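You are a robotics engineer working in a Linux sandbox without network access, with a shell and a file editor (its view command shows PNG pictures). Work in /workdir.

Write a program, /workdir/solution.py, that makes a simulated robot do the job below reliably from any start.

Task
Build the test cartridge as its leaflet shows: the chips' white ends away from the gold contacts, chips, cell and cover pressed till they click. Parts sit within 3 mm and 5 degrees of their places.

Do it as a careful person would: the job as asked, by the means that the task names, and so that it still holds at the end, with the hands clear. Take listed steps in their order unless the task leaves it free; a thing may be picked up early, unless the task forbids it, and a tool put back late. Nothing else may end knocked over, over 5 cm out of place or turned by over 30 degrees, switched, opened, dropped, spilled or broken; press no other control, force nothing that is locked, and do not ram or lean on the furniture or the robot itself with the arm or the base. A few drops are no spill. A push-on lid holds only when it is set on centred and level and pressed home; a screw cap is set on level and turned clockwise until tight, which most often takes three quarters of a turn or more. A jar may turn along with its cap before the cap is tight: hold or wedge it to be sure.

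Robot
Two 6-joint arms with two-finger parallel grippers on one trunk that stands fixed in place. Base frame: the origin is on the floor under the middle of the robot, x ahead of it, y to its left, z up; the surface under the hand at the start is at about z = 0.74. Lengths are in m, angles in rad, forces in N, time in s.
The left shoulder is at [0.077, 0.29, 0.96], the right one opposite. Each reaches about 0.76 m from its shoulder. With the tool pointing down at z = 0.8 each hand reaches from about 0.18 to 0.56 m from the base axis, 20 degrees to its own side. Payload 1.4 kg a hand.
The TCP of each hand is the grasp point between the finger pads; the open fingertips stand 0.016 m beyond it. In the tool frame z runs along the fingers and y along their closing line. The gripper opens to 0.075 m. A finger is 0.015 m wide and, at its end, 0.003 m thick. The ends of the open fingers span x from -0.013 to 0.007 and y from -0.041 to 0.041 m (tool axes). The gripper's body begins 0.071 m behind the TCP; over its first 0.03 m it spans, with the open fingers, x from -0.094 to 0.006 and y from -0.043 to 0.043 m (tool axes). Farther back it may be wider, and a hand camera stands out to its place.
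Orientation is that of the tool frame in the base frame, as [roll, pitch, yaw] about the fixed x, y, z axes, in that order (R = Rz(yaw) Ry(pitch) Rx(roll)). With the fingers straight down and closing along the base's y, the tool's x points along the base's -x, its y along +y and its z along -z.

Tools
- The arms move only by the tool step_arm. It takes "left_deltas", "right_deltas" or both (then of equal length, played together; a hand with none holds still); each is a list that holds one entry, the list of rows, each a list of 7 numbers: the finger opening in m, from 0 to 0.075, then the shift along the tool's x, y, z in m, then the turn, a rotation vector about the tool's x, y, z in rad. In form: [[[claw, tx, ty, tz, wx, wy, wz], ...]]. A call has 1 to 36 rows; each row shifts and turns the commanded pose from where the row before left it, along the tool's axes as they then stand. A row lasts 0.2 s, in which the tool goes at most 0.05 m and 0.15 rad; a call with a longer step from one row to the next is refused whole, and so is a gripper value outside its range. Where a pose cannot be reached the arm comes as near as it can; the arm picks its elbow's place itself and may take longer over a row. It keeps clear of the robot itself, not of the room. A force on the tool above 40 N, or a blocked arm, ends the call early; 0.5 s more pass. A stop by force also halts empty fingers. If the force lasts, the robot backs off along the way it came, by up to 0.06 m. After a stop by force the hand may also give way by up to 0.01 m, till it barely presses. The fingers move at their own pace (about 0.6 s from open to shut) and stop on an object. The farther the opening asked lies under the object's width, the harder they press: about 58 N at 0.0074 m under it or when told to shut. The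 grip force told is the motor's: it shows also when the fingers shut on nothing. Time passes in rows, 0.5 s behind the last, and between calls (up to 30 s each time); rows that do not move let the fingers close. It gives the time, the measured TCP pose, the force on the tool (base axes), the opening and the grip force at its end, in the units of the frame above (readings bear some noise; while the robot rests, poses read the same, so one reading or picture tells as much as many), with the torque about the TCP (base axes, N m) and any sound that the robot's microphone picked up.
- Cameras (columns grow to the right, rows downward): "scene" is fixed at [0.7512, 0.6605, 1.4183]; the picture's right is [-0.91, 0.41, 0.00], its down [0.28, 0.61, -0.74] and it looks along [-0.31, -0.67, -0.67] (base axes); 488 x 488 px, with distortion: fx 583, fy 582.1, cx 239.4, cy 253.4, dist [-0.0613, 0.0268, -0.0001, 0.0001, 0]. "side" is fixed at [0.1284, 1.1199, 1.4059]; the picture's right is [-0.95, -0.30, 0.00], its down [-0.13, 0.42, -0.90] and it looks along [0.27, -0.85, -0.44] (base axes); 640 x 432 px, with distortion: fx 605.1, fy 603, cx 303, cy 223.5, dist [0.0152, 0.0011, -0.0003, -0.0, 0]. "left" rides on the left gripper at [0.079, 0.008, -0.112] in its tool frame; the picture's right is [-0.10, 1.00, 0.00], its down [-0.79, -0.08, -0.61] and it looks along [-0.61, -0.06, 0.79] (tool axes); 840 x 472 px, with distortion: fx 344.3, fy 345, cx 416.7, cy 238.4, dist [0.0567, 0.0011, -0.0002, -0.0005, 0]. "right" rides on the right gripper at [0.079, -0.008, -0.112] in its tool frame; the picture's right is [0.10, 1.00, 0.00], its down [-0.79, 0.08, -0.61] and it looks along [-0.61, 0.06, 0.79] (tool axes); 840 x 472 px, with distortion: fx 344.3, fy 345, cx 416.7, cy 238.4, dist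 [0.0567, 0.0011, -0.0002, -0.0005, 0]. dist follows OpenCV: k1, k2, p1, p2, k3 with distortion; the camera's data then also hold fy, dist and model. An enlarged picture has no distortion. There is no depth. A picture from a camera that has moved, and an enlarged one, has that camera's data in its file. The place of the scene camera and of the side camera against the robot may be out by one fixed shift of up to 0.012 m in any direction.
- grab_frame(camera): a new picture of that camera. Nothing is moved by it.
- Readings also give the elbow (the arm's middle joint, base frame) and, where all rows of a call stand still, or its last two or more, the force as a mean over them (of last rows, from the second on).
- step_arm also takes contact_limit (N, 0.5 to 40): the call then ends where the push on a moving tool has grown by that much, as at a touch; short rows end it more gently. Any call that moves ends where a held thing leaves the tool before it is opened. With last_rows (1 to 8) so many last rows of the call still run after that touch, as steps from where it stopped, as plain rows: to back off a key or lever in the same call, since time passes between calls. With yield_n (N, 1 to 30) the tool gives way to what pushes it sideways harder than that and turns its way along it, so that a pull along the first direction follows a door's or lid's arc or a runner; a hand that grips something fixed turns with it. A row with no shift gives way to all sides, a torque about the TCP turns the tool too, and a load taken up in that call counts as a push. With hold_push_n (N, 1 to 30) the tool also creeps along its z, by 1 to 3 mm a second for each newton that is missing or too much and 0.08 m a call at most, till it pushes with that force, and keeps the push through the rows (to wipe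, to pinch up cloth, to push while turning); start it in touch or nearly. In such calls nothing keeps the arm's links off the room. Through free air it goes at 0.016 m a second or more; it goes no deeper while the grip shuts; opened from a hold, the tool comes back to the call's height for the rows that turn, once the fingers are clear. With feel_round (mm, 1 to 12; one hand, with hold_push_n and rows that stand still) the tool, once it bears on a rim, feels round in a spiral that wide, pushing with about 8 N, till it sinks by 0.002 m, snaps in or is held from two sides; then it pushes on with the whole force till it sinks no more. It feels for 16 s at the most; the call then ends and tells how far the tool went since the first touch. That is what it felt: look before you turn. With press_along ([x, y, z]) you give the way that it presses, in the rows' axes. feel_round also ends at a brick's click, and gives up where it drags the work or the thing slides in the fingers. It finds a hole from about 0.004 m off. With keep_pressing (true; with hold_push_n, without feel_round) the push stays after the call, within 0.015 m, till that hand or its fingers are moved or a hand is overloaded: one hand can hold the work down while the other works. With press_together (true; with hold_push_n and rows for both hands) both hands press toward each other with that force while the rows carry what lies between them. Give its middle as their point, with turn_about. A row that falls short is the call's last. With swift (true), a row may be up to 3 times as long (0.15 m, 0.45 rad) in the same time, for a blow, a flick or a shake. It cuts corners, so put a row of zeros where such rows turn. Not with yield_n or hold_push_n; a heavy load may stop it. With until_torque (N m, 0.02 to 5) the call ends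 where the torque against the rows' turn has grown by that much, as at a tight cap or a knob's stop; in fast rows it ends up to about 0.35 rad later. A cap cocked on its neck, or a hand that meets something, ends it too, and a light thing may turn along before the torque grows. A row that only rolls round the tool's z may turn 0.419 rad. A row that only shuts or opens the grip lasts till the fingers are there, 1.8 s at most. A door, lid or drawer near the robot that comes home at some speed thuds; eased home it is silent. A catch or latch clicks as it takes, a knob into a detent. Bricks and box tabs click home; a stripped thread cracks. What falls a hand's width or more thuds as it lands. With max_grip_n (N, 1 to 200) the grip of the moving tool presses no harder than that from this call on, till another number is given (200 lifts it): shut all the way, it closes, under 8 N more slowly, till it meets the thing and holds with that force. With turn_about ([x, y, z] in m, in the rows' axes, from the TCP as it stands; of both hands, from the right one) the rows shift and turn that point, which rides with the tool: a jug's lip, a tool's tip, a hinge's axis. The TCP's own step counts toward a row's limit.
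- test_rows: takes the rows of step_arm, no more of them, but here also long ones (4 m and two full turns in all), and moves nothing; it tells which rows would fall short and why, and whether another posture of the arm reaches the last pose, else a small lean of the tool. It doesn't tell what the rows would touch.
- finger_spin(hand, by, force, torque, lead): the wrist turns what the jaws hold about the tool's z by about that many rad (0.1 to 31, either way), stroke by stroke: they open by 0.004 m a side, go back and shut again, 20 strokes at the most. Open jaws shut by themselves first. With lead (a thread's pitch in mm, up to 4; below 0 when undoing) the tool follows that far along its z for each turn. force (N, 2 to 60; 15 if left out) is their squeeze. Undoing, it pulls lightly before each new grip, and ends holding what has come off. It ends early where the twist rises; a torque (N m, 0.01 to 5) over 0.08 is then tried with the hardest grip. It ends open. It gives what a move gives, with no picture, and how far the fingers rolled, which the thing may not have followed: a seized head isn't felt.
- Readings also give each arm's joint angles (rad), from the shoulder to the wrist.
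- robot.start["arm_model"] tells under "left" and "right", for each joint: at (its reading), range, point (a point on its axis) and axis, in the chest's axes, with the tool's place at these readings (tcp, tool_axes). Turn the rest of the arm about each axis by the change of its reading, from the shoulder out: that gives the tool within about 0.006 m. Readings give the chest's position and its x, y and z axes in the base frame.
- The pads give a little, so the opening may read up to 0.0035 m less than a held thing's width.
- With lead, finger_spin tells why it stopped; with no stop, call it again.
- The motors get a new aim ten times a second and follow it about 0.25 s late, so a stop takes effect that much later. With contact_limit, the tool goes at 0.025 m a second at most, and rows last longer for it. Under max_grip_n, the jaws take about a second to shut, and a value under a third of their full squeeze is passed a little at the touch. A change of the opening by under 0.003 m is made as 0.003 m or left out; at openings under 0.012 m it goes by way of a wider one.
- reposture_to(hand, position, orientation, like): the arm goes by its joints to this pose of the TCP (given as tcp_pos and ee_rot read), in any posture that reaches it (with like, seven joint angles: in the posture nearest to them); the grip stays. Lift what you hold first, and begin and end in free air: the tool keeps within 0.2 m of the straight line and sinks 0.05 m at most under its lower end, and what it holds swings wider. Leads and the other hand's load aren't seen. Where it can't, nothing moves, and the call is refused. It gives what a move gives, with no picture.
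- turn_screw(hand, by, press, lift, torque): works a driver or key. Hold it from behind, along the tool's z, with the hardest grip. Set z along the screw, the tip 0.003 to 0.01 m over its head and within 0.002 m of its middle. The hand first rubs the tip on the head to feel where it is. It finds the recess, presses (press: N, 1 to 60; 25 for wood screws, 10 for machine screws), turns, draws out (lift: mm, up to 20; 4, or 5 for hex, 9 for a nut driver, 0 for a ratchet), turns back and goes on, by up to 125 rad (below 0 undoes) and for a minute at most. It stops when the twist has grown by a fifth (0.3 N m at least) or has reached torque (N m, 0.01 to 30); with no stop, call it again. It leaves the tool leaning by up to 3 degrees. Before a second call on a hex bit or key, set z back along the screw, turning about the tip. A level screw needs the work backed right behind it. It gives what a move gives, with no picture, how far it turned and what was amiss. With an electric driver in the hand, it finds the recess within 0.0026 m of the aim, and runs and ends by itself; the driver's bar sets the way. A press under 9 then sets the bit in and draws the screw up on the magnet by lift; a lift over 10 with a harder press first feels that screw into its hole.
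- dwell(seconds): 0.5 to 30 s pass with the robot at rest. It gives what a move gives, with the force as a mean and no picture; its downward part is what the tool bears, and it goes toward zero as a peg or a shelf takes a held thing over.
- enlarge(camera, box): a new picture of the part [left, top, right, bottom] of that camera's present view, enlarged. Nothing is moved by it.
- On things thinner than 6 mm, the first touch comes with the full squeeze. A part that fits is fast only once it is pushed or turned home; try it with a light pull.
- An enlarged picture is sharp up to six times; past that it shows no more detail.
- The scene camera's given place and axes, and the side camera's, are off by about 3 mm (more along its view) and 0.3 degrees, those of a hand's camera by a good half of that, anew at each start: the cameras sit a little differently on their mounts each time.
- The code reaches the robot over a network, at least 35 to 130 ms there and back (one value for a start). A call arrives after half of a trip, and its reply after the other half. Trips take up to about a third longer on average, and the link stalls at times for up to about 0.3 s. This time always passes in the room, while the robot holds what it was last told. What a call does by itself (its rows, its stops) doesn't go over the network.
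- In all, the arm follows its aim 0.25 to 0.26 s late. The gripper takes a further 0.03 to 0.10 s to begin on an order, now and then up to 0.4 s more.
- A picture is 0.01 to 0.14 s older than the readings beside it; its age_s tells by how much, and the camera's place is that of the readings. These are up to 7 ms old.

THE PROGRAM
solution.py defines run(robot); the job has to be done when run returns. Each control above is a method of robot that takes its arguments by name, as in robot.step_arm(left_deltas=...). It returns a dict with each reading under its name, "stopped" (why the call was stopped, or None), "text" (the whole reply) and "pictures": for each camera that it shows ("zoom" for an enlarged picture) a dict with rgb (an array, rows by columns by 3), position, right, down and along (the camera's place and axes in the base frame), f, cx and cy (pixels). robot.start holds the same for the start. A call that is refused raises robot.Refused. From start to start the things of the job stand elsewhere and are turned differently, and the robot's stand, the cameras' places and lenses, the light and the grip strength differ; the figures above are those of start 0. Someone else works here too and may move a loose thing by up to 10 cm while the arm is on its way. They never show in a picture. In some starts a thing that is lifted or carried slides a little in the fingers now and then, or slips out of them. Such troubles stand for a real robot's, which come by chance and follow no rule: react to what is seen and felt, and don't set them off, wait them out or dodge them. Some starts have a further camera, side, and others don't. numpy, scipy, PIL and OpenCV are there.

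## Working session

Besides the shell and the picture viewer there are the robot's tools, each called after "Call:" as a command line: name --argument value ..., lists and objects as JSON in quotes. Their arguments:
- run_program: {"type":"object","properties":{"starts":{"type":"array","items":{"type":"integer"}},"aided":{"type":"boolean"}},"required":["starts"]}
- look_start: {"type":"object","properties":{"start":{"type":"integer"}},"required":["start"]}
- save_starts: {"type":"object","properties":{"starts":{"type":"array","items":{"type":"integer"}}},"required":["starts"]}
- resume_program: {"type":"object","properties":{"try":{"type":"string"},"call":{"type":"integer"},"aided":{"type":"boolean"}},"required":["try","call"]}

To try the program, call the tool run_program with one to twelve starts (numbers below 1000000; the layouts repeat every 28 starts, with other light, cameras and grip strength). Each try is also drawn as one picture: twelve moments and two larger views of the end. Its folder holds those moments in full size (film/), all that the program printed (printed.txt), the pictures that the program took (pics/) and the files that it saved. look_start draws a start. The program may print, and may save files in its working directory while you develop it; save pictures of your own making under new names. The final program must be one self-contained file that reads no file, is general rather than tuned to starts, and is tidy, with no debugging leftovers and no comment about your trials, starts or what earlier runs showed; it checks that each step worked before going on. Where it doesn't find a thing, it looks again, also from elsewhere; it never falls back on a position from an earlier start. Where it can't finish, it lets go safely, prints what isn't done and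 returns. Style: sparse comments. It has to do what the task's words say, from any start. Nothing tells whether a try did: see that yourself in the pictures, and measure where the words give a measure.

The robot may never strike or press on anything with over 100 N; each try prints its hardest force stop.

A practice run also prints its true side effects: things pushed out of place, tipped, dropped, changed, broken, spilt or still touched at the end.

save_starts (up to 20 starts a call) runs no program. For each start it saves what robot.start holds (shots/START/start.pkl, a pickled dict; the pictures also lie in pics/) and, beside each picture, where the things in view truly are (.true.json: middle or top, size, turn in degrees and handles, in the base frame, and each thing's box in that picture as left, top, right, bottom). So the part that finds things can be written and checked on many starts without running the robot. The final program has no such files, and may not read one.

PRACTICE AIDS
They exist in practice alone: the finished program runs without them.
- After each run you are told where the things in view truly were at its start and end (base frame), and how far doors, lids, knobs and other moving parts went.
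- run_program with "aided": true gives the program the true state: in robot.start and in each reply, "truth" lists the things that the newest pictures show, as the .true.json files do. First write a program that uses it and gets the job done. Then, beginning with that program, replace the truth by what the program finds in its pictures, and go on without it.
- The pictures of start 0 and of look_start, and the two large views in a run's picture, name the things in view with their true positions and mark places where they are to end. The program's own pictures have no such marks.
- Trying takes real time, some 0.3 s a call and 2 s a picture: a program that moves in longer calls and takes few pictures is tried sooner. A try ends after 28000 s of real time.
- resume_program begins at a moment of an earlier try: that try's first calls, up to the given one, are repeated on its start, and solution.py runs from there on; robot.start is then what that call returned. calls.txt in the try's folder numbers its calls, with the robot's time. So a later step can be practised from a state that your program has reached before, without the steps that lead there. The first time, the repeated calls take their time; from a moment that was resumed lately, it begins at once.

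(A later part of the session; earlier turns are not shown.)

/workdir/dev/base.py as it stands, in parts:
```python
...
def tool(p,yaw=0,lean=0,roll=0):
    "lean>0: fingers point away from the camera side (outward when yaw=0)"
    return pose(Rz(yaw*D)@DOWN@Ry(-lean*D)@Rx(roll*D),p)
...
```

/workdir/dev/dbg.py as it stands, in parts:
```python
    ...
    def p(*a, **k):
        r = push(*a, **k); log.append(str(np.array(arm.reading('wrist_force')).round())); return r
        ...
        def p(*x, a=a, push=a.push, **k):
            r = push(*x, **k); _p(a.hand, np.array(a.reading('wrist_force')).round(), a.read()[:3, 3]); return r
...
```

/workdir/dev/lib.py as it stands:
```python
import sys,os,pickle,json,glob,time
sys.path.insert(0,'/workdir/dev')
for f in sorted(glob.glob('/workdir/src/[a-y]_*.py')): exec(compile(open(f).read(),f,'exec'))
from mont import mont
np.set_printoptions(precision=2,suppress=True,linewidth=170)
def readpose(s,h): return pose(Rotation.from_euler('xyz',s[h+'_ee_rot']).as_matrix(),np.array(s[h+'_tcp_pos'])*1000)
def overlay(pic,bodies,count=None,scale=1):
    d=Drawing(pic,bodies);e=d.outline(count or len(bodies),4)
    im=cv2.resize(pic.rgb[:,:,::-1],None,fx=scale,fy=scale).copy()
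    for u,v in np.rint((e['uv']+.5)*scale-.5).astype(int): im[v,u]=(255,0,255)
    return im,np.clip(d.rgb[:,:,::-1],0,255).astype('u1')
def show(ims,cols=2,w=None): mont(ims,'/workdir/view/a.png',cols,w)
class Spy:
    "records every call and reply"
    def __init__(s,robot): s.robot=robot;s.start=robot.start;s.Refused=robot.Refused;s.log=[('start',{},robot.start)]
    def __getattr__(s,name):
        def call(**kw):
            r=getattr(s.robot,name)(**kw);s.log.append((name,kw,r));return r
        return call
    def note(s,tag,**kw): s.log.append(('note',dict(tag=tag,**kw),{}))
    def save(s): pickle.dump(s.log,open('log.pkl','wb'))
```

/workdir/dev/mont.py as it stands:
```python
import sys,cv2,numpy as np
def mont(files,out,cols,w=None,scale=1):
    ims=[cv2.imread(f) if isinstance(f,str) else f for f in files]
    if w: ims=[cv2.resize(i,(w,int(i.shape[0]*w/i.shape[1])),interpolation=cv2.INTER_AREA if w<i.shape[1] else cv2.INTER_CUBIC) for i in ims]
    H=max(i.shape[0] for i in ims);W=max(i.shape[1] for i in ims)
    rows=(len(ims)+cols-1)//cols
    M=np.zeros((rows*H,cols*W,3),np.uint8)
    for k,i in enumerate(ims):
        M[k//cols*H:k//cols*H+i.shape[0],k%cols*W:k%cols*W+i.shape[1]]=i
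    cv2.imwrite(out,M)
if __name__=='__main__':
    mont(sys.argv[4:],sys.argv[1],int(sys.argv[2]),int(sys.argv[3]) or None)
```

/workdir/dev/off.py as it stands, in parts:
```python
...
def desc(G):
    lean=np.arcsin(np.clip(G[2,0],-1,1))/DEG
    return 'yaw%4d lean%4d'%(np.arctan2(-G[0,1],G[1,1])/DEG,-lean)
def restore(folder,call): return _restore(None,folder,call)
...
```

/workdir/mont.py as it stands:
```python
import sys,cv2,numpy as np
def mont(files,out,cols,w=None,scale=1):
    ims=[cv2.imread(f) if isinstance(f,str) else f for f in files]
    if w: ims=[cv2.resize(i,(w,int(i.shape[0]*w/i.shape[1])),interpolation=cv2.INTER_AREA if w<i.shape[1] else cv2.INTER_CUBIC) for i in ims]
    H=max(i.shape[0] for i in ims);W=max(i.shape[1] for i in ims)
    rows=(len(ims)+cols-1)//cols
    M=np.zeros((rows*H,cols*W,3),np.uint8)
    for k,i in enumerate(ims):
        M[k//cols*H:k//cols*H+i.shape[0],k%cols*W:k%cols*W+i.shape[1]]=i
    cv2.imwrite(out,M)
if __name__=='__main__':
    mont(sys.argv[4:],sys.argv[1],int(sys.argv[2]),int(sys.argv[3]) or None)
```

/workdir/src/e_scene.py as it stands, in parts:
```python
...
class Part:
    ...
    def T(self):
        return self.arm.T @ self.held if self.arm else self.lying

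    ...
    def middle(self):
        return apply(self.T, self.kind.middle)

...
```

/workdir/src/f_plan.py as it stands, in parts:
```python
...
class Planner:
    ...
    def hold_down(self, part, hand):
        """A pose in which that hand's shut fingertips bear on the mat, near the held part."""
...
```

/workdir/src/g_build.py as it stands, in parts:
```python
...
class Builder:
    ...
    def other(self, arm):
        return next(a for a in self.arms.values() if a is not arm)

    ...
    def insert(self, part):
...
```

```bash
cd /workdir && grep -n "PULL_FREE" runs/03[5-9]_start14/log.txt; ls runs/034_start14/s*.pkl runs/038_start14/s*.pkl | xargs -n1 basename | tr '\n' ' '; cat > /tmp/t.py <<'EOF'
import sys,time; sys.path.insert(0,'/workdir/dev')
from off import *
out=sys.stdout.write
import glob,re
for folder in ('039_start19','038_start14','037_start14','036_start14'):
    for l in open(f'/workdir/runs/{folder}/log.txt'):
        if 'PULL_FREE' in l:
            call=int(l[1:4])
            try: b=restore(folder,call)
            except Exception as e: out(f'{folder} {e}\n'); continue
            part=next(p for p in b.scene.parts if p.arm)
            t=time.time();tool=b.plan.hold_down(part,b.other(part.arm).hand)
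            out(f'{folder} {call} part {part.middle()} picker {part.arm.hand} {part.arm.T[:3,3]} {desc(part.arm.T)} -> {None if tool is None else (tool[:3,3],desc(tool))} {time.time()-t:.1f}s\n')
EOF
cd /tmp && python t.py
```

```text
runs/037_start14/log.txt:5:[105]   PULL_FREE memory chip [466.4 129.2 757.2] yaw -177 tilt 4 t=120 real=21
s018.pkl s030.pkl s044.pkl s054.pkl s063.pkl s077.pkl s095.pkl s107.pkl s108.pkl s121.pkl s131.pkl s140.pkl s148.pkl s164.pkl s165.pkl s248.pkl s255.pkl s292.pkl s311.pkl s318.pkl s320.pkl s324.pkl s332.pkl s349.pkl s365.pkl s372.pkl s374.pkl s378.pkl s386.pkl s531.pkl s612.pkl s630.pkl s736.pkl s744.pkl s821.pkl s897.pkl s905.pkl start.pkl s172.pkl s179.pkl s185.pkl s197.pkl s216.pkl s225.pkl s238.pkl s272.pkl s287.pkl s300.pkl s316.pkl s330.pkl s357.pkl s371.pkl s383.pkl s404.pkl s417.pkl start.pkl 039_start19 154 part [468.78 179.91 760.62] picker left [472.47 177.24 776.45] yaw  92 lean  10 -> (array([412.84, -46.15, 767.35]), 'yaw -29 lean   9') 0.8s
037_start14 105 part [466.06 129.17 762.18] picker left [464.11 129.08 777.03] yaw   2 lean  24 -> (array([466.94,  -8.66, 767.35]), 'yaw   0 lean   9') 0.4s
```

Call:
run_program --starts '[42,47,40,41,43,44,45,46,48,49,50,51]'

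```text
start 42: the program ran to its end; ended at 547 s after 415 calls; force stops 0; side effects: none; picture: runs/043_start42/film.png
truly, at the start (base frame, m): cartridge board middle [0.573, 0.205, 0.767], turned -90.0 degrees; program chip middle [0.406, 0.081, 0.749], turned -55.0 degrees; picture chip middle [0.433, 0.032, 0.756], turned 94.0 degrees; memory chip middle [0.452, 0.128, 0.764], turned 92.0 degrees; logic chip middle [0.48, -0.105, 0.763], turned -90.0 degrees; coin cell middle [0.48, -0.175, 0.763], turned -90.0 degrees; cartridge cover middle [0.573, -0.165, 0.761], turned -90.0 degrees; cartridge bottom shell middle [0.51, 0.02, 0.757], turned -90.0 degrees; cartridge kit board middle [0.525, 0.02, 0.751], turned -90.0 degrees
truly, at the end (base frame, m): cartridge board middle [0.511, 0.02, 0.762], turned -90.0 degrees; program chip middle [0.515, 0.065, 0.766], turned -90.0 degrees; picture chip middle [0.515, 0.042, 0.765], turned -90.0 degrees; memory chip middle [0.515, 0.019, 0.765], turned -90.0 degrees; logic chip middle [0.515, 0.0, 0.765], turned -91.0 degrees; coin cell middle [0.517, -0.022, 0.765], turned -90.0 degrees; cartridge cover middle [0.511, 0.02, 0.764], turned -90.0 degrees
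[173] Trouble: the big chip could not be gripped where it lay
[191] Trouble: there is no way to turn the big chip over
[216] Trouble: there is no way to turn the big chip over
[371] Trouble: stopped in row 6 (right hand): the held thing left the tool; the commanded pose is now the measured one
[415] The cartridge is built.

start 47: the program ran to its end; ended at 580 s after 422 calls; force stops 0; side effects: none; picture: runs/043_start47/film.png
truly, at the start (base frame, m): cartridge board middle [0.523, 0.205, 0.767], turned -90.0 degrees; program chip middle [0.381, 0.046, 0.756], turned -30.0 degrees; picture chip middle [0.46, 0.186, 0.764], turned 93.0 degrees; memory chip middle [0.385, 0.24, 0.756], turned 25.0 degrees; logic chip middle [0.43, -0.105, 0.763], turned -90.0 degrees; coin cell middle [0.43, -0.175, 0.763], turned -90.0 degrees; cartridge cover middle [0.535, -0.174, 0.761], turned 149.0 degrees; cartridge bottom shell middle [0.46, 0.02, 0.757], turned -90.0 degrees; cartridge kit board middle [0.475, 0.02, 0.751], turned -90.0 degrees; cartridge leaflet middle [0.715, 0.02, 0.873], turned -90.0 degrees
truly, at the end (base frame, m): cartridge board middle [0.461, 0.02, 0.762], turned -90.0 degrees; program chip middle [0.465, 0.065, 0.766], turned -90.0 degrees; picture chip middle [0.465, 0.042, 0.766], turned -90.0 degrees; memory chip middle [0.465, 0.019, 0.765], turned -90.0 degrees; logic chip middle [0.465, 0.0, 0.765], turned -90.0 degrees; coin cell middle [0.467, -0.022, 0.765], turned -90.0 degrees; cartridge cover middle [0.46, 0.02, 0.764], turned -90.0 degrees
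[159] Trouble: the picture chip sticks in the foam
[200] Trouble: the picture chip sticks in the foam
[234] Trouble: the picture chip sticks in the foam
[273] Trouble: the picture chip sticks in the foam
[422] The cartridge is built.

start 40: the program ran to its end; ended at 429 s after 327 calls; force stops 0; side effects: none; picture: runs/043_start40/film.png
truly, at the start (base frame, m): cartridge board middle [0.573, 0.255, 0.767], turned -90.0 degrees; program chip middle [0.555, 0.359, 0.752], turned 150.0 degrees; picture chip middle [0.4, -0.001, 0.745], turned -3.0 degrees; memory chip middle [0.513, 0.222, 0.756], turned 49.0 degrees; logic chip middle [0.48, -0.055, 0.763], turned -90.0 degrees; coin cell middle [0.48, -0.125, 0.763], turned -90.0 degrees; cartridge cover middle [0.573, -0.115, 0.761], turned -90.0 degrees; cartridge bottom shell middle [0.51, 0.07, 0.757], turned -90.0 degrees; cartridge kit board middle [0.525, 0.07, 0.751], turned -90.0 degrees
truly, at the end (base frame, m): cartridge board middle [0.506, 0.072, 0.762], turned -91.0 degrees; program chip middle [0.511, 0.116, 0.765], turned -91.0 degrees; picture chip middle [0.51, 0.093, 0.765], turned -91.0 degrees; memory chip middle [0.51, 0.071, 0.766], turned -91.0 degrees; logic chip middle [0.51, 0.052, 0.765], turned -90.0 degrees; coin cell middle [0.511, 0.03, 0.765], turned -90.0 degrees; cartridge cover middle [0.506, 0.072, 0.764], turned -91.0 degrees; cartridge bottom shell middle [0.506, 0.072, 0.757], turned -91.0 degrees
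[327] The cartridge is built.

start 41: the program ran to its end; ended at 424 s after 335 calls; force stops 0; side effects: none; picture: runs/043_start41/film.png
truly, at the start (base frame, m): cartridge board middle [0.573, 0.255, 0.767], turned -90.0 degrees; program chip middle [0.437, 0.105, 0.756], turned -39.0 degrees; picture chip middle [0.389, 0.188, 0.745], turned -42.0 degrees; memory chip middle [0.428, -0.014, 0.756], turned -26.0 degrees; logic chip middle [0.48, -0.055, 0.763], turned -90.0 degrees; coin cell middle [0.48, -0.125, 0.763], turned -90.0 degrees; cartridge cover middle [0.591, -0.071, 0.761], turned 134.0 degrees; cartridge bottom shell middle [0.51, 0.07, 0.757], turned -90.0 degrees; cartridge kit board middle [0.525, 0.07, 0.751], turned -90.0 degrees
truly, at the end (base frame, m): cartridge board middle [0.511, 0.071, 0.762], turned -90.0 degrees; program chip middle [0.515, 0.116, 0.765], turned -90.0 degrees; picture chip middle [0.515, 0.093, 0.766], turned -90.0 degrees; memory chip middle [0.515, 0.07, 0.765], turned -90.0 degrees; cartridge cover middle [0.51, 0.07, 0.764], turned -90.0 degrees; cartridge bottom shell middle [0.51, 0.07, 0.757], turned -90.0 degrees
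[335] The cartridge is built.

start 43: the program ran to its end; ended at 516 s after 392 calls; force stops 0; side effects: none; picture: runs/043_start43/film.png
truly, at the start (base frame, m): cartridge board middle [0.573, 0.205, 0.767], turned -90.0 degrees; program chip middle [0.438, 0.156, 0.756], turned 0.0 degrees; picture chip middle [0.406, -0.131, 0.745], turned -10.0 degrees; memory chip middle [0.65, 0.314, 0.745], turned -132.0 degrees; logic chip middle [0.48, -0.105, 0.763], turned -90.0 degrees; coin cell middle [0.48, -0.175, 0.763], turned -90.0 degrees; cartridge cover middle [0.563, -0.148, 0.761], turned 61.0 degrees; cartridge bottom shell middle [0.51, 0.02, 0.757], turned -90.0 degrees; cartridge kit board middle [0.525, 0.02, 0.751], turned -90.0 degrees
truly, at the end (base frame, m): cartridge board middle [0.511, 0.019, 0.762], turned -90.0 degrees; program chip middle [0.515, 0.064, 0.765], turned -90.0 degrees; picture chip middle [0.515, 0.041, 0.765], turned -90.0 degrees; memory chip middle [0.515, 0.018, 0.765], turned -90.0 degrees; logic chip middle [0.515, 0.0, 0.765], turned -90.0 degrees; coin cell middle [0.516, -0.023, 0.765], turned -89.0 degrees; cartridge cover middle [0.511, 0.019, 0.764], turned -90.0 degrees
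[392] The cartridge is built.

start 44: the program ran to its end; ended at 517 s after 373 calls; force stops 0; side effects: none; picture: runs/043_start44/film.png
truly, at the start (base frame, m): cartridge board middle [0.523, 0.205, 0.767], turned -90.0 degrees; program chip middle [0.344, 0.167, 0.745], turned 6.0 degrees; picture chip middle [0.488, 0.297, 0.756], turned 117.0 degrees; memory chip middle [0.342, 0.251, 0.745], turned -21.0 degrees; logic chip middle [0.43, -0.105, 0.763], turned -90.0 degrees; coin cell middle [0.43, -0.175, 0.763], turned -90.0 degrees; cartridge cover middle [0.557, 0.019, 0.761], turned 80.0 degrees; cartridge bottom shell middle [0.46, 0.02, 0.757], turned -90.0 degrees; cartridge kit board middle [0.475, 0.02, 0.751], turned -90.0 degrees; cartridge leaflet middle [0.717, 0.027, 0.873], turned -92.0 degrees
truly, at the end (base frame, m): cartridge board middle [0.461, 0.02, 0.762], turned -90.0 degrees; program chip middle [0.464, 0.065, 0.766], turned -90.0 degrees; picture chip middle [0.465, 0.042, 0.765], turned -90.0 degrees; memory chip middle [0.465, 0.019, 0.765], turned -90.0 degrees; logic chip middle [0.465, 0.0, 0.765], turned -90.0 degrees; coin cell middle [0.467, -0.022, 0.765], turned -90.0 degrees; cartridge cover middle [0.46, 0.02, 0.764], turned -90.0 degrees
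[373] The cartridge is built.

start 45: the program ran to its end; ended at 583 s after 418 calls; force stops 0; side effects: none; picture: runs/043_start45/film.png
truly, at the start (base frame, m): cartridge board middle [0.573, 0.305, 0.767], turned -90.0 degrees; program chip middle [0.652, 0.357, 0.745], turned -14.0 degrees; picture chip middle [0.444, 0.314, 0.759], turned 60.0 degrees; memory chip middle [0.596, 0.443, 0.745], turned -129.0 degrees; logic chip middle [0.48, -0.005, 0.763], turned -90.0 degrees; coin cell middle [0.48, -0.075, 0.763], turned -90.0 degrees; cartridge cover middle [0.603, 0.012, 0.761], turned -106.0 degrees
truly, at the end (base frame, m): cartridge board middle [0.51, 0.12, 0.762], turned -90.0 degrees; program chip middle [0.515, 0.165, 0.765], turned -90.0 degrees; picture chip middle [0.514, 0.142, 0.765], turned -90.0 degrees; memory chip middle [0.514, 0.119, 0.766], turned -90.0 degrees; logic chip middle [0.515, 0.101, 0.765], turned -90.0 degrees; coin cell middle [0.516, 0.078, 0.765], turned -90.0 degrees; cartridge cover middle [0.511, 0.121, 0.764], turned -90.0 degrees; cartridge bottom shell middle [0.511, 0.121, 0.757], turned -90.0 degrees; cartridge kit board middle [0.525, 0.12, 0.751], turned -90.0 degrees
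[418] The cartridge is built.

start 46: the program ran to its end; ended at 488 s after 354 calls; force stops 0; side effects: none; picture: runs/043_start46/film.png
truly, at the start (base frame, m): cartridge board middle [0.573, 0.155, 0.767], turned -90.0 degrees; program chip middle [0.409, 0.159, 0.745], turned 165.0 degrees; picture chip middle [0.396, -0.153, 0.745], turned -25.0 degrees; memory chip middle [0.544, 0.281, 0.745], turned -102.0 degrees; logic chip middle [0.48, -0.155, 0.763], turned -90.0 degrees; coin cell middle [0.48, -0.225, 0.763], turned -90.0 degrees; cartridge cover middle [0.6, 0.006, 0.761], turned 96.0 degrees; cartridge bottom shell middle [0.51, -0.03, 0.757], turned -90.0 degrees; cartridge kit board middle [0.525, -0.03, 0.751], turned -90.0 degrees
truly, at the end (base frame, m): cartridge board middle [0.51, -0.03, 0.762], turned -90.0 degrees; program chip middle [0.514, 0.015, 0.766], turned -90.0 degrees; picture chip middle [0.514, -0.008, 0.766], turned -90.0 degrees; memory chip middle [0.514, -0.031, 0.765], turned -90.0 degrees; logic chip middle [0.514, -0.05, 0.765], turned -90.0 degrees; coin cell middle [0.516, -0.072, 0.765], turned -90.0 degrees; cartridge cover middle [0.51, -0.03, 0.764], turned -90.0 degrees
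[354] The cartridge is built.

start 48: the program ran to its end; ended at 389 s after 319 calls; force stops 0; side effects: none; picture: runs/043_start48/film.png
truly, at the start (base frame, m): cartridge board middle [0.573, 0.105, 0.767], turned -90.0 degrees; program chip middle [0.444, 0.041, 0.756], turned -164.0 degrees; picture chip middle [0.535, 0.011, 0.756], turned 106.0 degrees; memory chip middle [0.436, 0.143, 0.756], turned -34.0 degrees; logic chip middle [0.48, -0.205, 0.763], turned -90.0 degrees; coin cell middle [0.48, -0.275, 0.763], turned -90.0 degrees; cartridge cover middle [0.563, -0.223, 0.761], turned -74.0 degrees
truly, at the end (base frame, m): cartridge board middle [0.51, -0.08, 0.762], turned -90.0 degrees; program chip middle [0.515, -0.036, 0.766], turned -90.0 degrees; picture chip middle [0.515, -0.058, 0.765], turned -90.0 degrees; memory chip middle [0.515, -0.081, 0.765], turned -90.0 degrees; logic chip middle [0.515, -0.1, 0.766], turned -90.0 degrees; coin cell middle [0.516, -0.122, 0.765], turned -91.0 degrees; cartridge cover middle [0.51, -0.08, 0.764], turned -90.0 degrees; cartridge bottom shell middle [0.51, -0.08, 0.757], turned -90.0 degrees
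[319] The cartridge is built.

start 49: the program ran to its end; ended at 439 s after 320 calls; force stops 0; side effects: none; picture: runs/043_start49/film.png
truly, at the start (base frame, m): cartridge board middle [0.523, 0.205, 0.767], turned -90.0 degrees; program chip middle [0.345, 0.176, 0.745], turned 153.0 degrees; picture chip middle [0.45, 0.18, 0.756], turned -80.0 degrees; memory chip middle [0.394, 0.076, 0.756], turned 103.0 degrees; logic chip middle [0.43, -0.105, 0.763], turned -90.0 degrees; coin cell middle [0.43, -0.175, 0.763], turned -90.0 degrees; cartridge cover middle [0.523, -0.165, 0.761], turned -90.0 degrees; cartridge bottom shell middle [0.46, 0.02, 0.757], turned -90.0 degrees; cartridge kit board middle [0.475, 0.02, 0.751], turned -90.0 degrees; cartridge leaflet middle [0.71, -0.037, 0.873], turned -96.0 degrees
truly, at the end (base frame, m): cartridge board middle [0.46, 0.019, 0.762], turned -90.0 degrees; program chip middle [0.464, 0.064, 0.765], turned -90.0 degrees; picture chip middle [0.464, 0.041, 0.766], turned -90.0 degrees; memory chip middle [0.464, 0.018, 0.766], turned -90.0 degrees; logic chip middle [0.464, 0.0, 0.765], turned -90.0 degrees; coin cell middle [0.466, -0.023, 0.765], turned -90.0 degrees; cartridge cover middle [0.46, 0.02, 0.764], turned -90.0 degrees
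[143] Trouble: the big chip is not where it was
[320] The cartridge is built.

start 50: the program ran to its end; ended at 516 s after 367 calls; force stops 0; side effects: none; picture: runs/043_start50/film.png
truly, at the start (base frame, m): cartridge board middle [0.573, 0.255, 0.767], turned -90.0 degrees; program chip middle [0.529, 0.379, 0.745], turned -86.0 degrees; picture chip middle [0.438, 0.075, 0.756], turned -73.0 degrees; memory chip middle [0.652, 0.279, 0.745], turned 131.0 degrees; logic chip middle [0.48, -0.055, 0.763], turned -90.0 degrees; coin cell middle [0.48, -0.125, 0.763], turned -90.0 degrees; cartridge cover middle [0.593, -0.127, 0.761], turned -113.0 degrees; cartridge bottom shell middle [0.51, 0.07, 0.757], turned -90.0 degrees; cartridge kit board middle [0.525, 0.07, 0.751], turned -90.0 degrees
truly, at the end (base frame, m): cartridge board middle [0.51, 0.069, 0.762], turned -90.0 degrees; program chip middle [0.515, 0.114, 0.765], turned -90.0 degrees; picture chip middle [0.515, 0.091, 0.765], turned -90.0 degrees; memory chip middle [0.514, 0.068, 0.765], turned -90.0 degrees; logic chip middle [0.514, 0.05, 0.765], turned -90.0 degrees; coin cell middle [0.516, 0.027, 0.765], turned -90.0 degrees; cartridge cover middle [0.51, 0.07, 0.764], turned -90.0 degrees
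[367] The cartridge is built.

start 51: the program ran to its end; ended at 524 s after 391 calls; force stops 0; side effects: none; picture: runs/043_start51/film.png
truly, at the start (base frame, m): cartridge board middle [0.573, 0.105, 0.767], turned -90.0 degrees; program chip middle [0.398, -0.076, 0.745], turned -161.0 degrees; picture chip middle [0.427, 0.08, 0.756], turned 105.0 degrees; memory chip middle [0.44, -0.165, 0.756], turned 121.0 degrees; logic chip middle [0.48, -0.205, 0.763], turned -90.0 degrees; coin cell middle [0.48, -0.275, 0.763], turned -90.0 degrees; cartridge cover middle [0.578, -0.291, 0.761], turned 93.0 degrees
truly, at the end (base frame, m): cartridge board middle [0.51, -0.08, 0.762], turned -90.0 degrees; program chip middle [0.514, -0.035, 0.765], turned -90.0 degrees; picture chip middle [0.514, -0.058, 0.765], turned -90.0 degrees; memory chip middle [0.514, -0.081, 0.765], turned -90.0 degrees; logic chip middle [0.514, -0.099, 0.765], turned -90.0 degrees; cartridge cover middle [0.51, -0.08, 0.764], turned -90.0 degrees; cartridge bottom shell middle [0.51, -0.08, 0.757], turned -90.0 degrees
[327] Trouble: the cover is not where it was
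[391] The cartridge is built.
```

```bash
cd /workdir && sed -n '/PICK picture/,$p' runs/043_start47/log.txt | cut -c1-190 | head -150
```

```text
[129] PICK picture chip [467.6 187.2 758.4] yaw -177 tilt 1 t=193 real=418
[132]   find picture chip True [-2.  -0.4 -2.   0.1 11.6  0.2] 0.82 200
[132]   close left w 36.5 [469.9 185.3 778.3] yaw 93 tilt 165
[134]   home 1  [ 1.1  0.6  2.1 -0.   0.5  0.6] look 0.91
[137]   gripped 35.5 [ 0.1  0.6 -0.3  0.1  0.3  0. ]
[137]   PULL_FREE picture chip [464.5 185.6 756. ] yaw -178 tilt 11 t=206 real=437
[141]     right [3. 4. 6.] [402.7 -38.9 769.3]
[142]     right [ 3.  3. 11.] [402.6 -39.3 769. ]
[143]     right [ 2.  1. 15.] [402.5 -39.4 768. ]
[144]     right [ 1.  0. 19.] [402.  -39.2 767.6]
[145]     right [-2. -1. 25.] [401.9 -39.7 766.7]
[146]     right [-2. -2. 28.] [400.9 -40.4 765.7]
[147]     right [-0. -2. 30.] [398.8 -41.  762.7]
[149]     left [ 0.  1. -4.] [463.4 180.  778.9]
[150]     left [-5.  1. -9.] [463.7 179.7 779.8]
[151]     left [  2.   1. -12.] [463.9 179.5 781.1]
[152]     left [ -2.   1. -15.] [463.8 179.  782.8]
[153]     left [  1.   0. -17.] [464.4 179.5 785.8]
[154]     TEXT stopped in row 2 (left hand): the held thing left the tool; the commanded pose is now the measured one
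[154]     STOP stopped in row 2 (left hand): the held thing left the tool; the commanded pose is now the 
[154]     left [ 3. -1. -0.] [460.5 177.2 800.6]
[159]     left [-0.  1. -1.] [466.  179.  792.5]
[159] Trouble: the picture chip sticks in the foam
[159] RECOVER t=237 real=498
[162]   RESTATE
[163] kit [482.6  21.4 751. ] yaw -0 tilt 0 -0.1
[163] PICK picture chip [464.8 183.5 759. ] yaw -178 tilt 11 t=245 real=505
[166]   find picture chip True [ 0.3  3.3 -2.7  0.4  5.4  0.3] 0.82 204
[166]   close left w 36.5 [471.5 185.5 777.6] yaw 93 tilt 161
[170]   home 2 [0.2 1.4 2.1] [-0.3  0.4 -0.7  0.1  0.   0.1] look 0.86
[177]   gripped 35.6 [-0.1 -1.1 -0.  -0.2 -0.1  0.2]
[177]   PULL_FREE picture chip [465.5 186.1 756.3] yaw -178 tilt 16 t=261 real=529
[179]     RESTATE
[182]     right [2. 1. 4.] [386.7 -22.9 769.8]
[183]     right [ 3.  2. 10.] [386.8 -23.4 769.3]
[184]     right [ 0.  1. 13.] [386.4 -23.1 768.3]
[185]     right [ 1.  1. 18.] [386.1 -23.3 767.8]
[186]     right [ 0. -2. 23.] [385.8 -23.4 767.3]
[187]     right [-2. -3. 27.] [385.6 -23.3 766.4]
[188]     right [-2. -2. 29.] [384.  -24.6 764.8]
[190]     left [ 5. -1. -3.] [464.6 179.3 777.8]
[191]     left [ 0.  1. -9.] [464.7 178.4 778.6]
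[192]     left [  4.  -1. -10.] [464.7 178.4 779.7]
[193]     left [  0.   0. -15.] [465.3 178.2 781.1]
[194]     left [  2.   1. -15.] [465.4 178.5 784.4]
[195]     TEXT stopped in row 2 (left hand): the held thing left the tool; the commanded pose is now the measured one
[195]     STOP stopped in row 2 (left hand): the held thing left the tool; the commanded pose is now the 
[195]     left [ 1. -0.  0.] [460.4 175.3 800.5]
[200]     left [-7.  2.  0.] [469.1 178.2 792.3]
[200] Trouble: the picture chip sticks in the foam
[200] RECOVER t=293 real=586
[203]   RESTATE
[204] kit [484.1  18.9 751. ] yaw -0 tilt 0 -0.2
[204] PICK picture chip [464.1 183.7 759.1] yaw -178 tilt 16 t=301 real=594
[207]   find picture chip True [ 1.2  3.1 -2.8  0.7  0.1  0.2] 0.86 227
[207]   close left w 36.5 [471.6 186.1 777.3] yaw 93 tilt 162
[209]   home 1  [-0.7 -0.1  0.8  0.3  0.7  0.2] look 0.84
[212]   gripped 35.6 [0.1 0.3 0.6 0.2 0.5 0.2]
[212]   PULL_FREE picture chip [465.5 186.6 756. ] yaw -177 tilt 16 t=313 real=610
[214]     RESTATE
[217]     right [4. 2. 4.] [386.1  -7.7 769.9]
[218]     right [3. 2. 9.] [386.2  -7.9 769.5]
[219]     right [ 2.  2. 14.] [386.   -8.2 768.7]
[220]     right [ 1.  1. 17.] [385.7  -8.6 768. ]
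[221]     right [ 0.  0. 22.] [385.2  -8.  767.5]
[222]     right [-0. -2. 27.] [384.4  -8.4 766.1]
[223]     right [-1. -2. 28.] [382.8  -9.2 764.8]
[225]     left [ 4.  0. -3.] [464.6 181.6 778.3]
[226]     left [ 1.  0. -6.] [464.8 181.5 779.1]
[227]     left [  5.  -1. -11.] [465.  180.7 780.4]
[228]     left [  2.   0. -14.] [465.2 180.6 781.1]
[229]     TEXT stopped in row 2 (left hand): the held thing left the tool; the commanded pose is now the measured one
[229]     STOP stopped in row 2 (left hand): the held thing left the tool; the commanded pose is now the 
[229]     left [ 4. -1. -1.] [460.3 176.4 796.2]
[234]     left [-2.  0.  0.] [469.8 180.9 792.7]
[234] Trouble: the picture chip sticks in the foam
[234] RECOVER t=344 real=663
[237]   RESTATE
[238] kit [482.5  20.3 751. ] yaw -0 tilt 0 -0.1
[238] PICK picture chip [465.5 184.8 758.7] yaw -177 tilt 16 t=352 real=670
[241]   close left w 36.5 [471.7 186.1 777.2] yaw 93 tilt 162
[245]   home 2 [-1.4  0.5  0. ] [ 1.4  0.4  1.9 -0.1 -0.1  0. ] look 0.83
[250]   gripped 35.6 [ 0.2  0.3  0.4 -0.2 -0.   0. ]
[250]   PULL_FREE picture chip [465.5 186.1 756.8] yaw -177 tilt 17 t=367 real=691
[252]     RESTATE
[255]     right [2. 2. 4.] [387.2  -7.7 770.1]
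[256]     right [3. 2. 8.] [386.8  -7.7 769.1]
[257]     right [ 2.  1. 15.] [386.7  -8.4 768.5]
[258]     right [ 2.  1. 18.] [386.3  -8.2 768. ]
[259]     right [ 0.  0. 22.] [386.1  -7.9 767.6]
[260]     right [-2. -1. 27.] [385.4  -8.3 766.6]
[261]     right [-0. -0. 30.] [383.6  -9.3 764.8]
[263]     left [ 0.  1. -3.] [465.1 181.2 777.8]
[264]     left [ 2.  1. -6.] [465.  180.4 778.8]
[265]     left [  5.   0. -10.] [465.1 180.3 779.9]
[266]     left [  0.   0. -12.] [465.4 180.1 780.8]
[267]     left [  4.   0. -16.] [465.4 179.8 783.2]
[268]     TEXT stopped in row 2 (left hand): the held thing left the tool; the commanded pose is now the measured one
[268]     STOP stopped in row 2 (left hand): the held thing left the tool; the commanded pose is now the 
[268]     left [ 0. -0.  0.] [460.5 174.5 800.2]
[273]     left [-6.  0.  0.] [470.1 180.3 792.1]
[273] Trouble: the picture chip sticks in the foam
[273] RECOVER t=398 real=746
[276]   RESTATE
[277] kit [481.7  19.3 751. ] yaw -0 tilt 0 -0.2
[277] PICK picture chip [465.7 183.9 758.3] yaw -177 tilt 17 t=406 real=753
[280]   close left w 36.5 [472.1 186.2 777.4] yaw 93 tilt 161
[284]   home 2 [-0.9  0.5  0.9] [-0.1  0.6  0.1  0.2  0.2  0. ] look 0.84
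[287]   gripped 35.5 [-0.3  1.  -0.7  0.3  0.2  0. ]
[287]   PULL_FREE picture chip [465.4 186.7 756.2] yaw -177 tilt 17 t=420 real=770
[289]     RESTATE
[292]     right [-1. -1.  4.] [386.5  -7.  769.8]
[293]     right [4. 3. 9.] [386.5  -7.5 769.3]
[294]     right [-3. -2. 13.] [386.   -7.7 768.5]
[295]     right [ 2.  1. 18.] [386.   -7.8 767.9]
[296]     right [ 1.  0. 21.] [385.9  -8.3 767.4]
[297]     right [-1. -1. 26.] [384.8  -8.2 766.5]
[298]     right [-0. -2. 28.] [383.9  -9.1 765.2]
[299]     right [-1. -1. 29.] [382.6 -10.1 762.5]
[301]     left [ 5. -1. -2.] [464.8 181.8 777.6]
[302]     left [ 1.  0. -7.] [465.2 181.2 778.7]
[303]     left [  1.   0. -11.] [465.4 181.5 779.7]
[304]     left [  5.   0. -14.] [465.5 180.9 781. ]
[305]     left [ -1.   1. -16.] [465.6 180.8 783.3]
[306]     left [ 7. -2. -2.] [463.7 176.6 799.7]
[309]     kit [485.3  10.9 751. ] yaw -0 tilt 0 -0.4
[310]   find picture chip True [-0.  -0.2 -1.2 -6.7 -3.5  1.5] 0.73 280
[310] INSERT picture chip [464.7 180.8 777.7] yaw -177 tilt 15 t=449 real=822
[312]   look left wide [ 4.1 -5.6  1.7 -1.1 -0.6 -0. ] 0.44 572
[314]   look again left wide [ 0.4 -4.7 -2.5  0.6  0.7 -0.2] 0.82 1297
[325]   home 4 [ 1.2 -1.6  2.7] [-0.6 -0.3 -0.6] [-0.2 -0.8 -0.1] [-0.3  0.4 -0.  -0.1  0.   0. ] look 0.82
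[327]   misfit [0.2 4.9 0.4] [-0.1 -0.   4.9  0.3 -0.2 -0.5]
[329]   *** heard: snap
[330]   bear True [-0.  1.  7.] [ 3. -1. 11.] grip 40 [473.2  34.9 787.1] yaw -90 tilt 168
[333] misfit [0.5 1.  0.2] [ 0.4  0.1  1.   0.2 -0.1 -0.5]
[333] PICK logic chip [ 440.6 -113.9  757.4] yaw -1 tilt 0 t=478 real=892
[336]   look right wide [ 3.7 -9.3  0.6 -0.5  0.  -0.1] 0.70 317
[339]   close right w 26.4 [ 438.7 -115.3  781. ] yaw 90 tilt 165
[341]   home 1  [-0.  -0.5  1.7  0.  -0.2  0. ] look 0.80
[344]   gripped 25.4 [ 0.3  0.1  0.1  0.1 -0.2  0.2]
[346] INSERT logic chip [ 438.  -113.1  772. ] yaw -0 tilt 1 t=494 real=916
[353]   home 2 [-1.2  0.8  2.3] [ 0.  -0.4  0.4 -0.1 -0.1 -0.4] look 0.76
[355]   misfit [0.2 4.6 0.5] [-0.1 -0.   4.6 -0.3 -0.4 -0.3]
[357]   *** heard: snap
[358]   bear True [2. 2. 6.] [-0. -0.  9.] grip 40 [473.2 -10.3 787.1] yaw 89 tilt 166
[361] misfit [0.6 0.4 0.9] [ 0.2  0.4  0.4  0.5  0.7 -0.7]
[361] PICK coin cell [ 439.3 -183.   761.9] yaw -0 tilt 1 t=509 real=951
[364]   close right w 24.6 [ 438.2 -185.2  778.6] yaw 90 tilt 159
[368]   home 2 [1.3 0.2 1.7] [-0.6  0.8 -0.4  0.  -0.1 -0.1] look 0.86
[371]   gripped 23.2 [ 0.   0.3 -0.1 -0.  -0.1  0.1]
```

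```bash
cd /workdir && ls runs/043_start47/o1[2-7]*.jpg | xargs -n1 basename | tr '\n' ' '; rm -f view/a.png; python mont.py view/a.png 2 800 $(ls runs/043_start47/o13[24]_*.jpg runs/043_start47/o137_*.jpg runs/043_start47/o166_*.jpg runs/043_start47/o177_*.jpg runs/043_start47/o310_*.jpg| head -6)
```

```text
o120_4.jpg o122_5.jpg o129_6.jpg o132_7.jpg o134_8.jpg o137_9.jpg o166_0.jpg o170_1.jpg o177_2.jpg 
```

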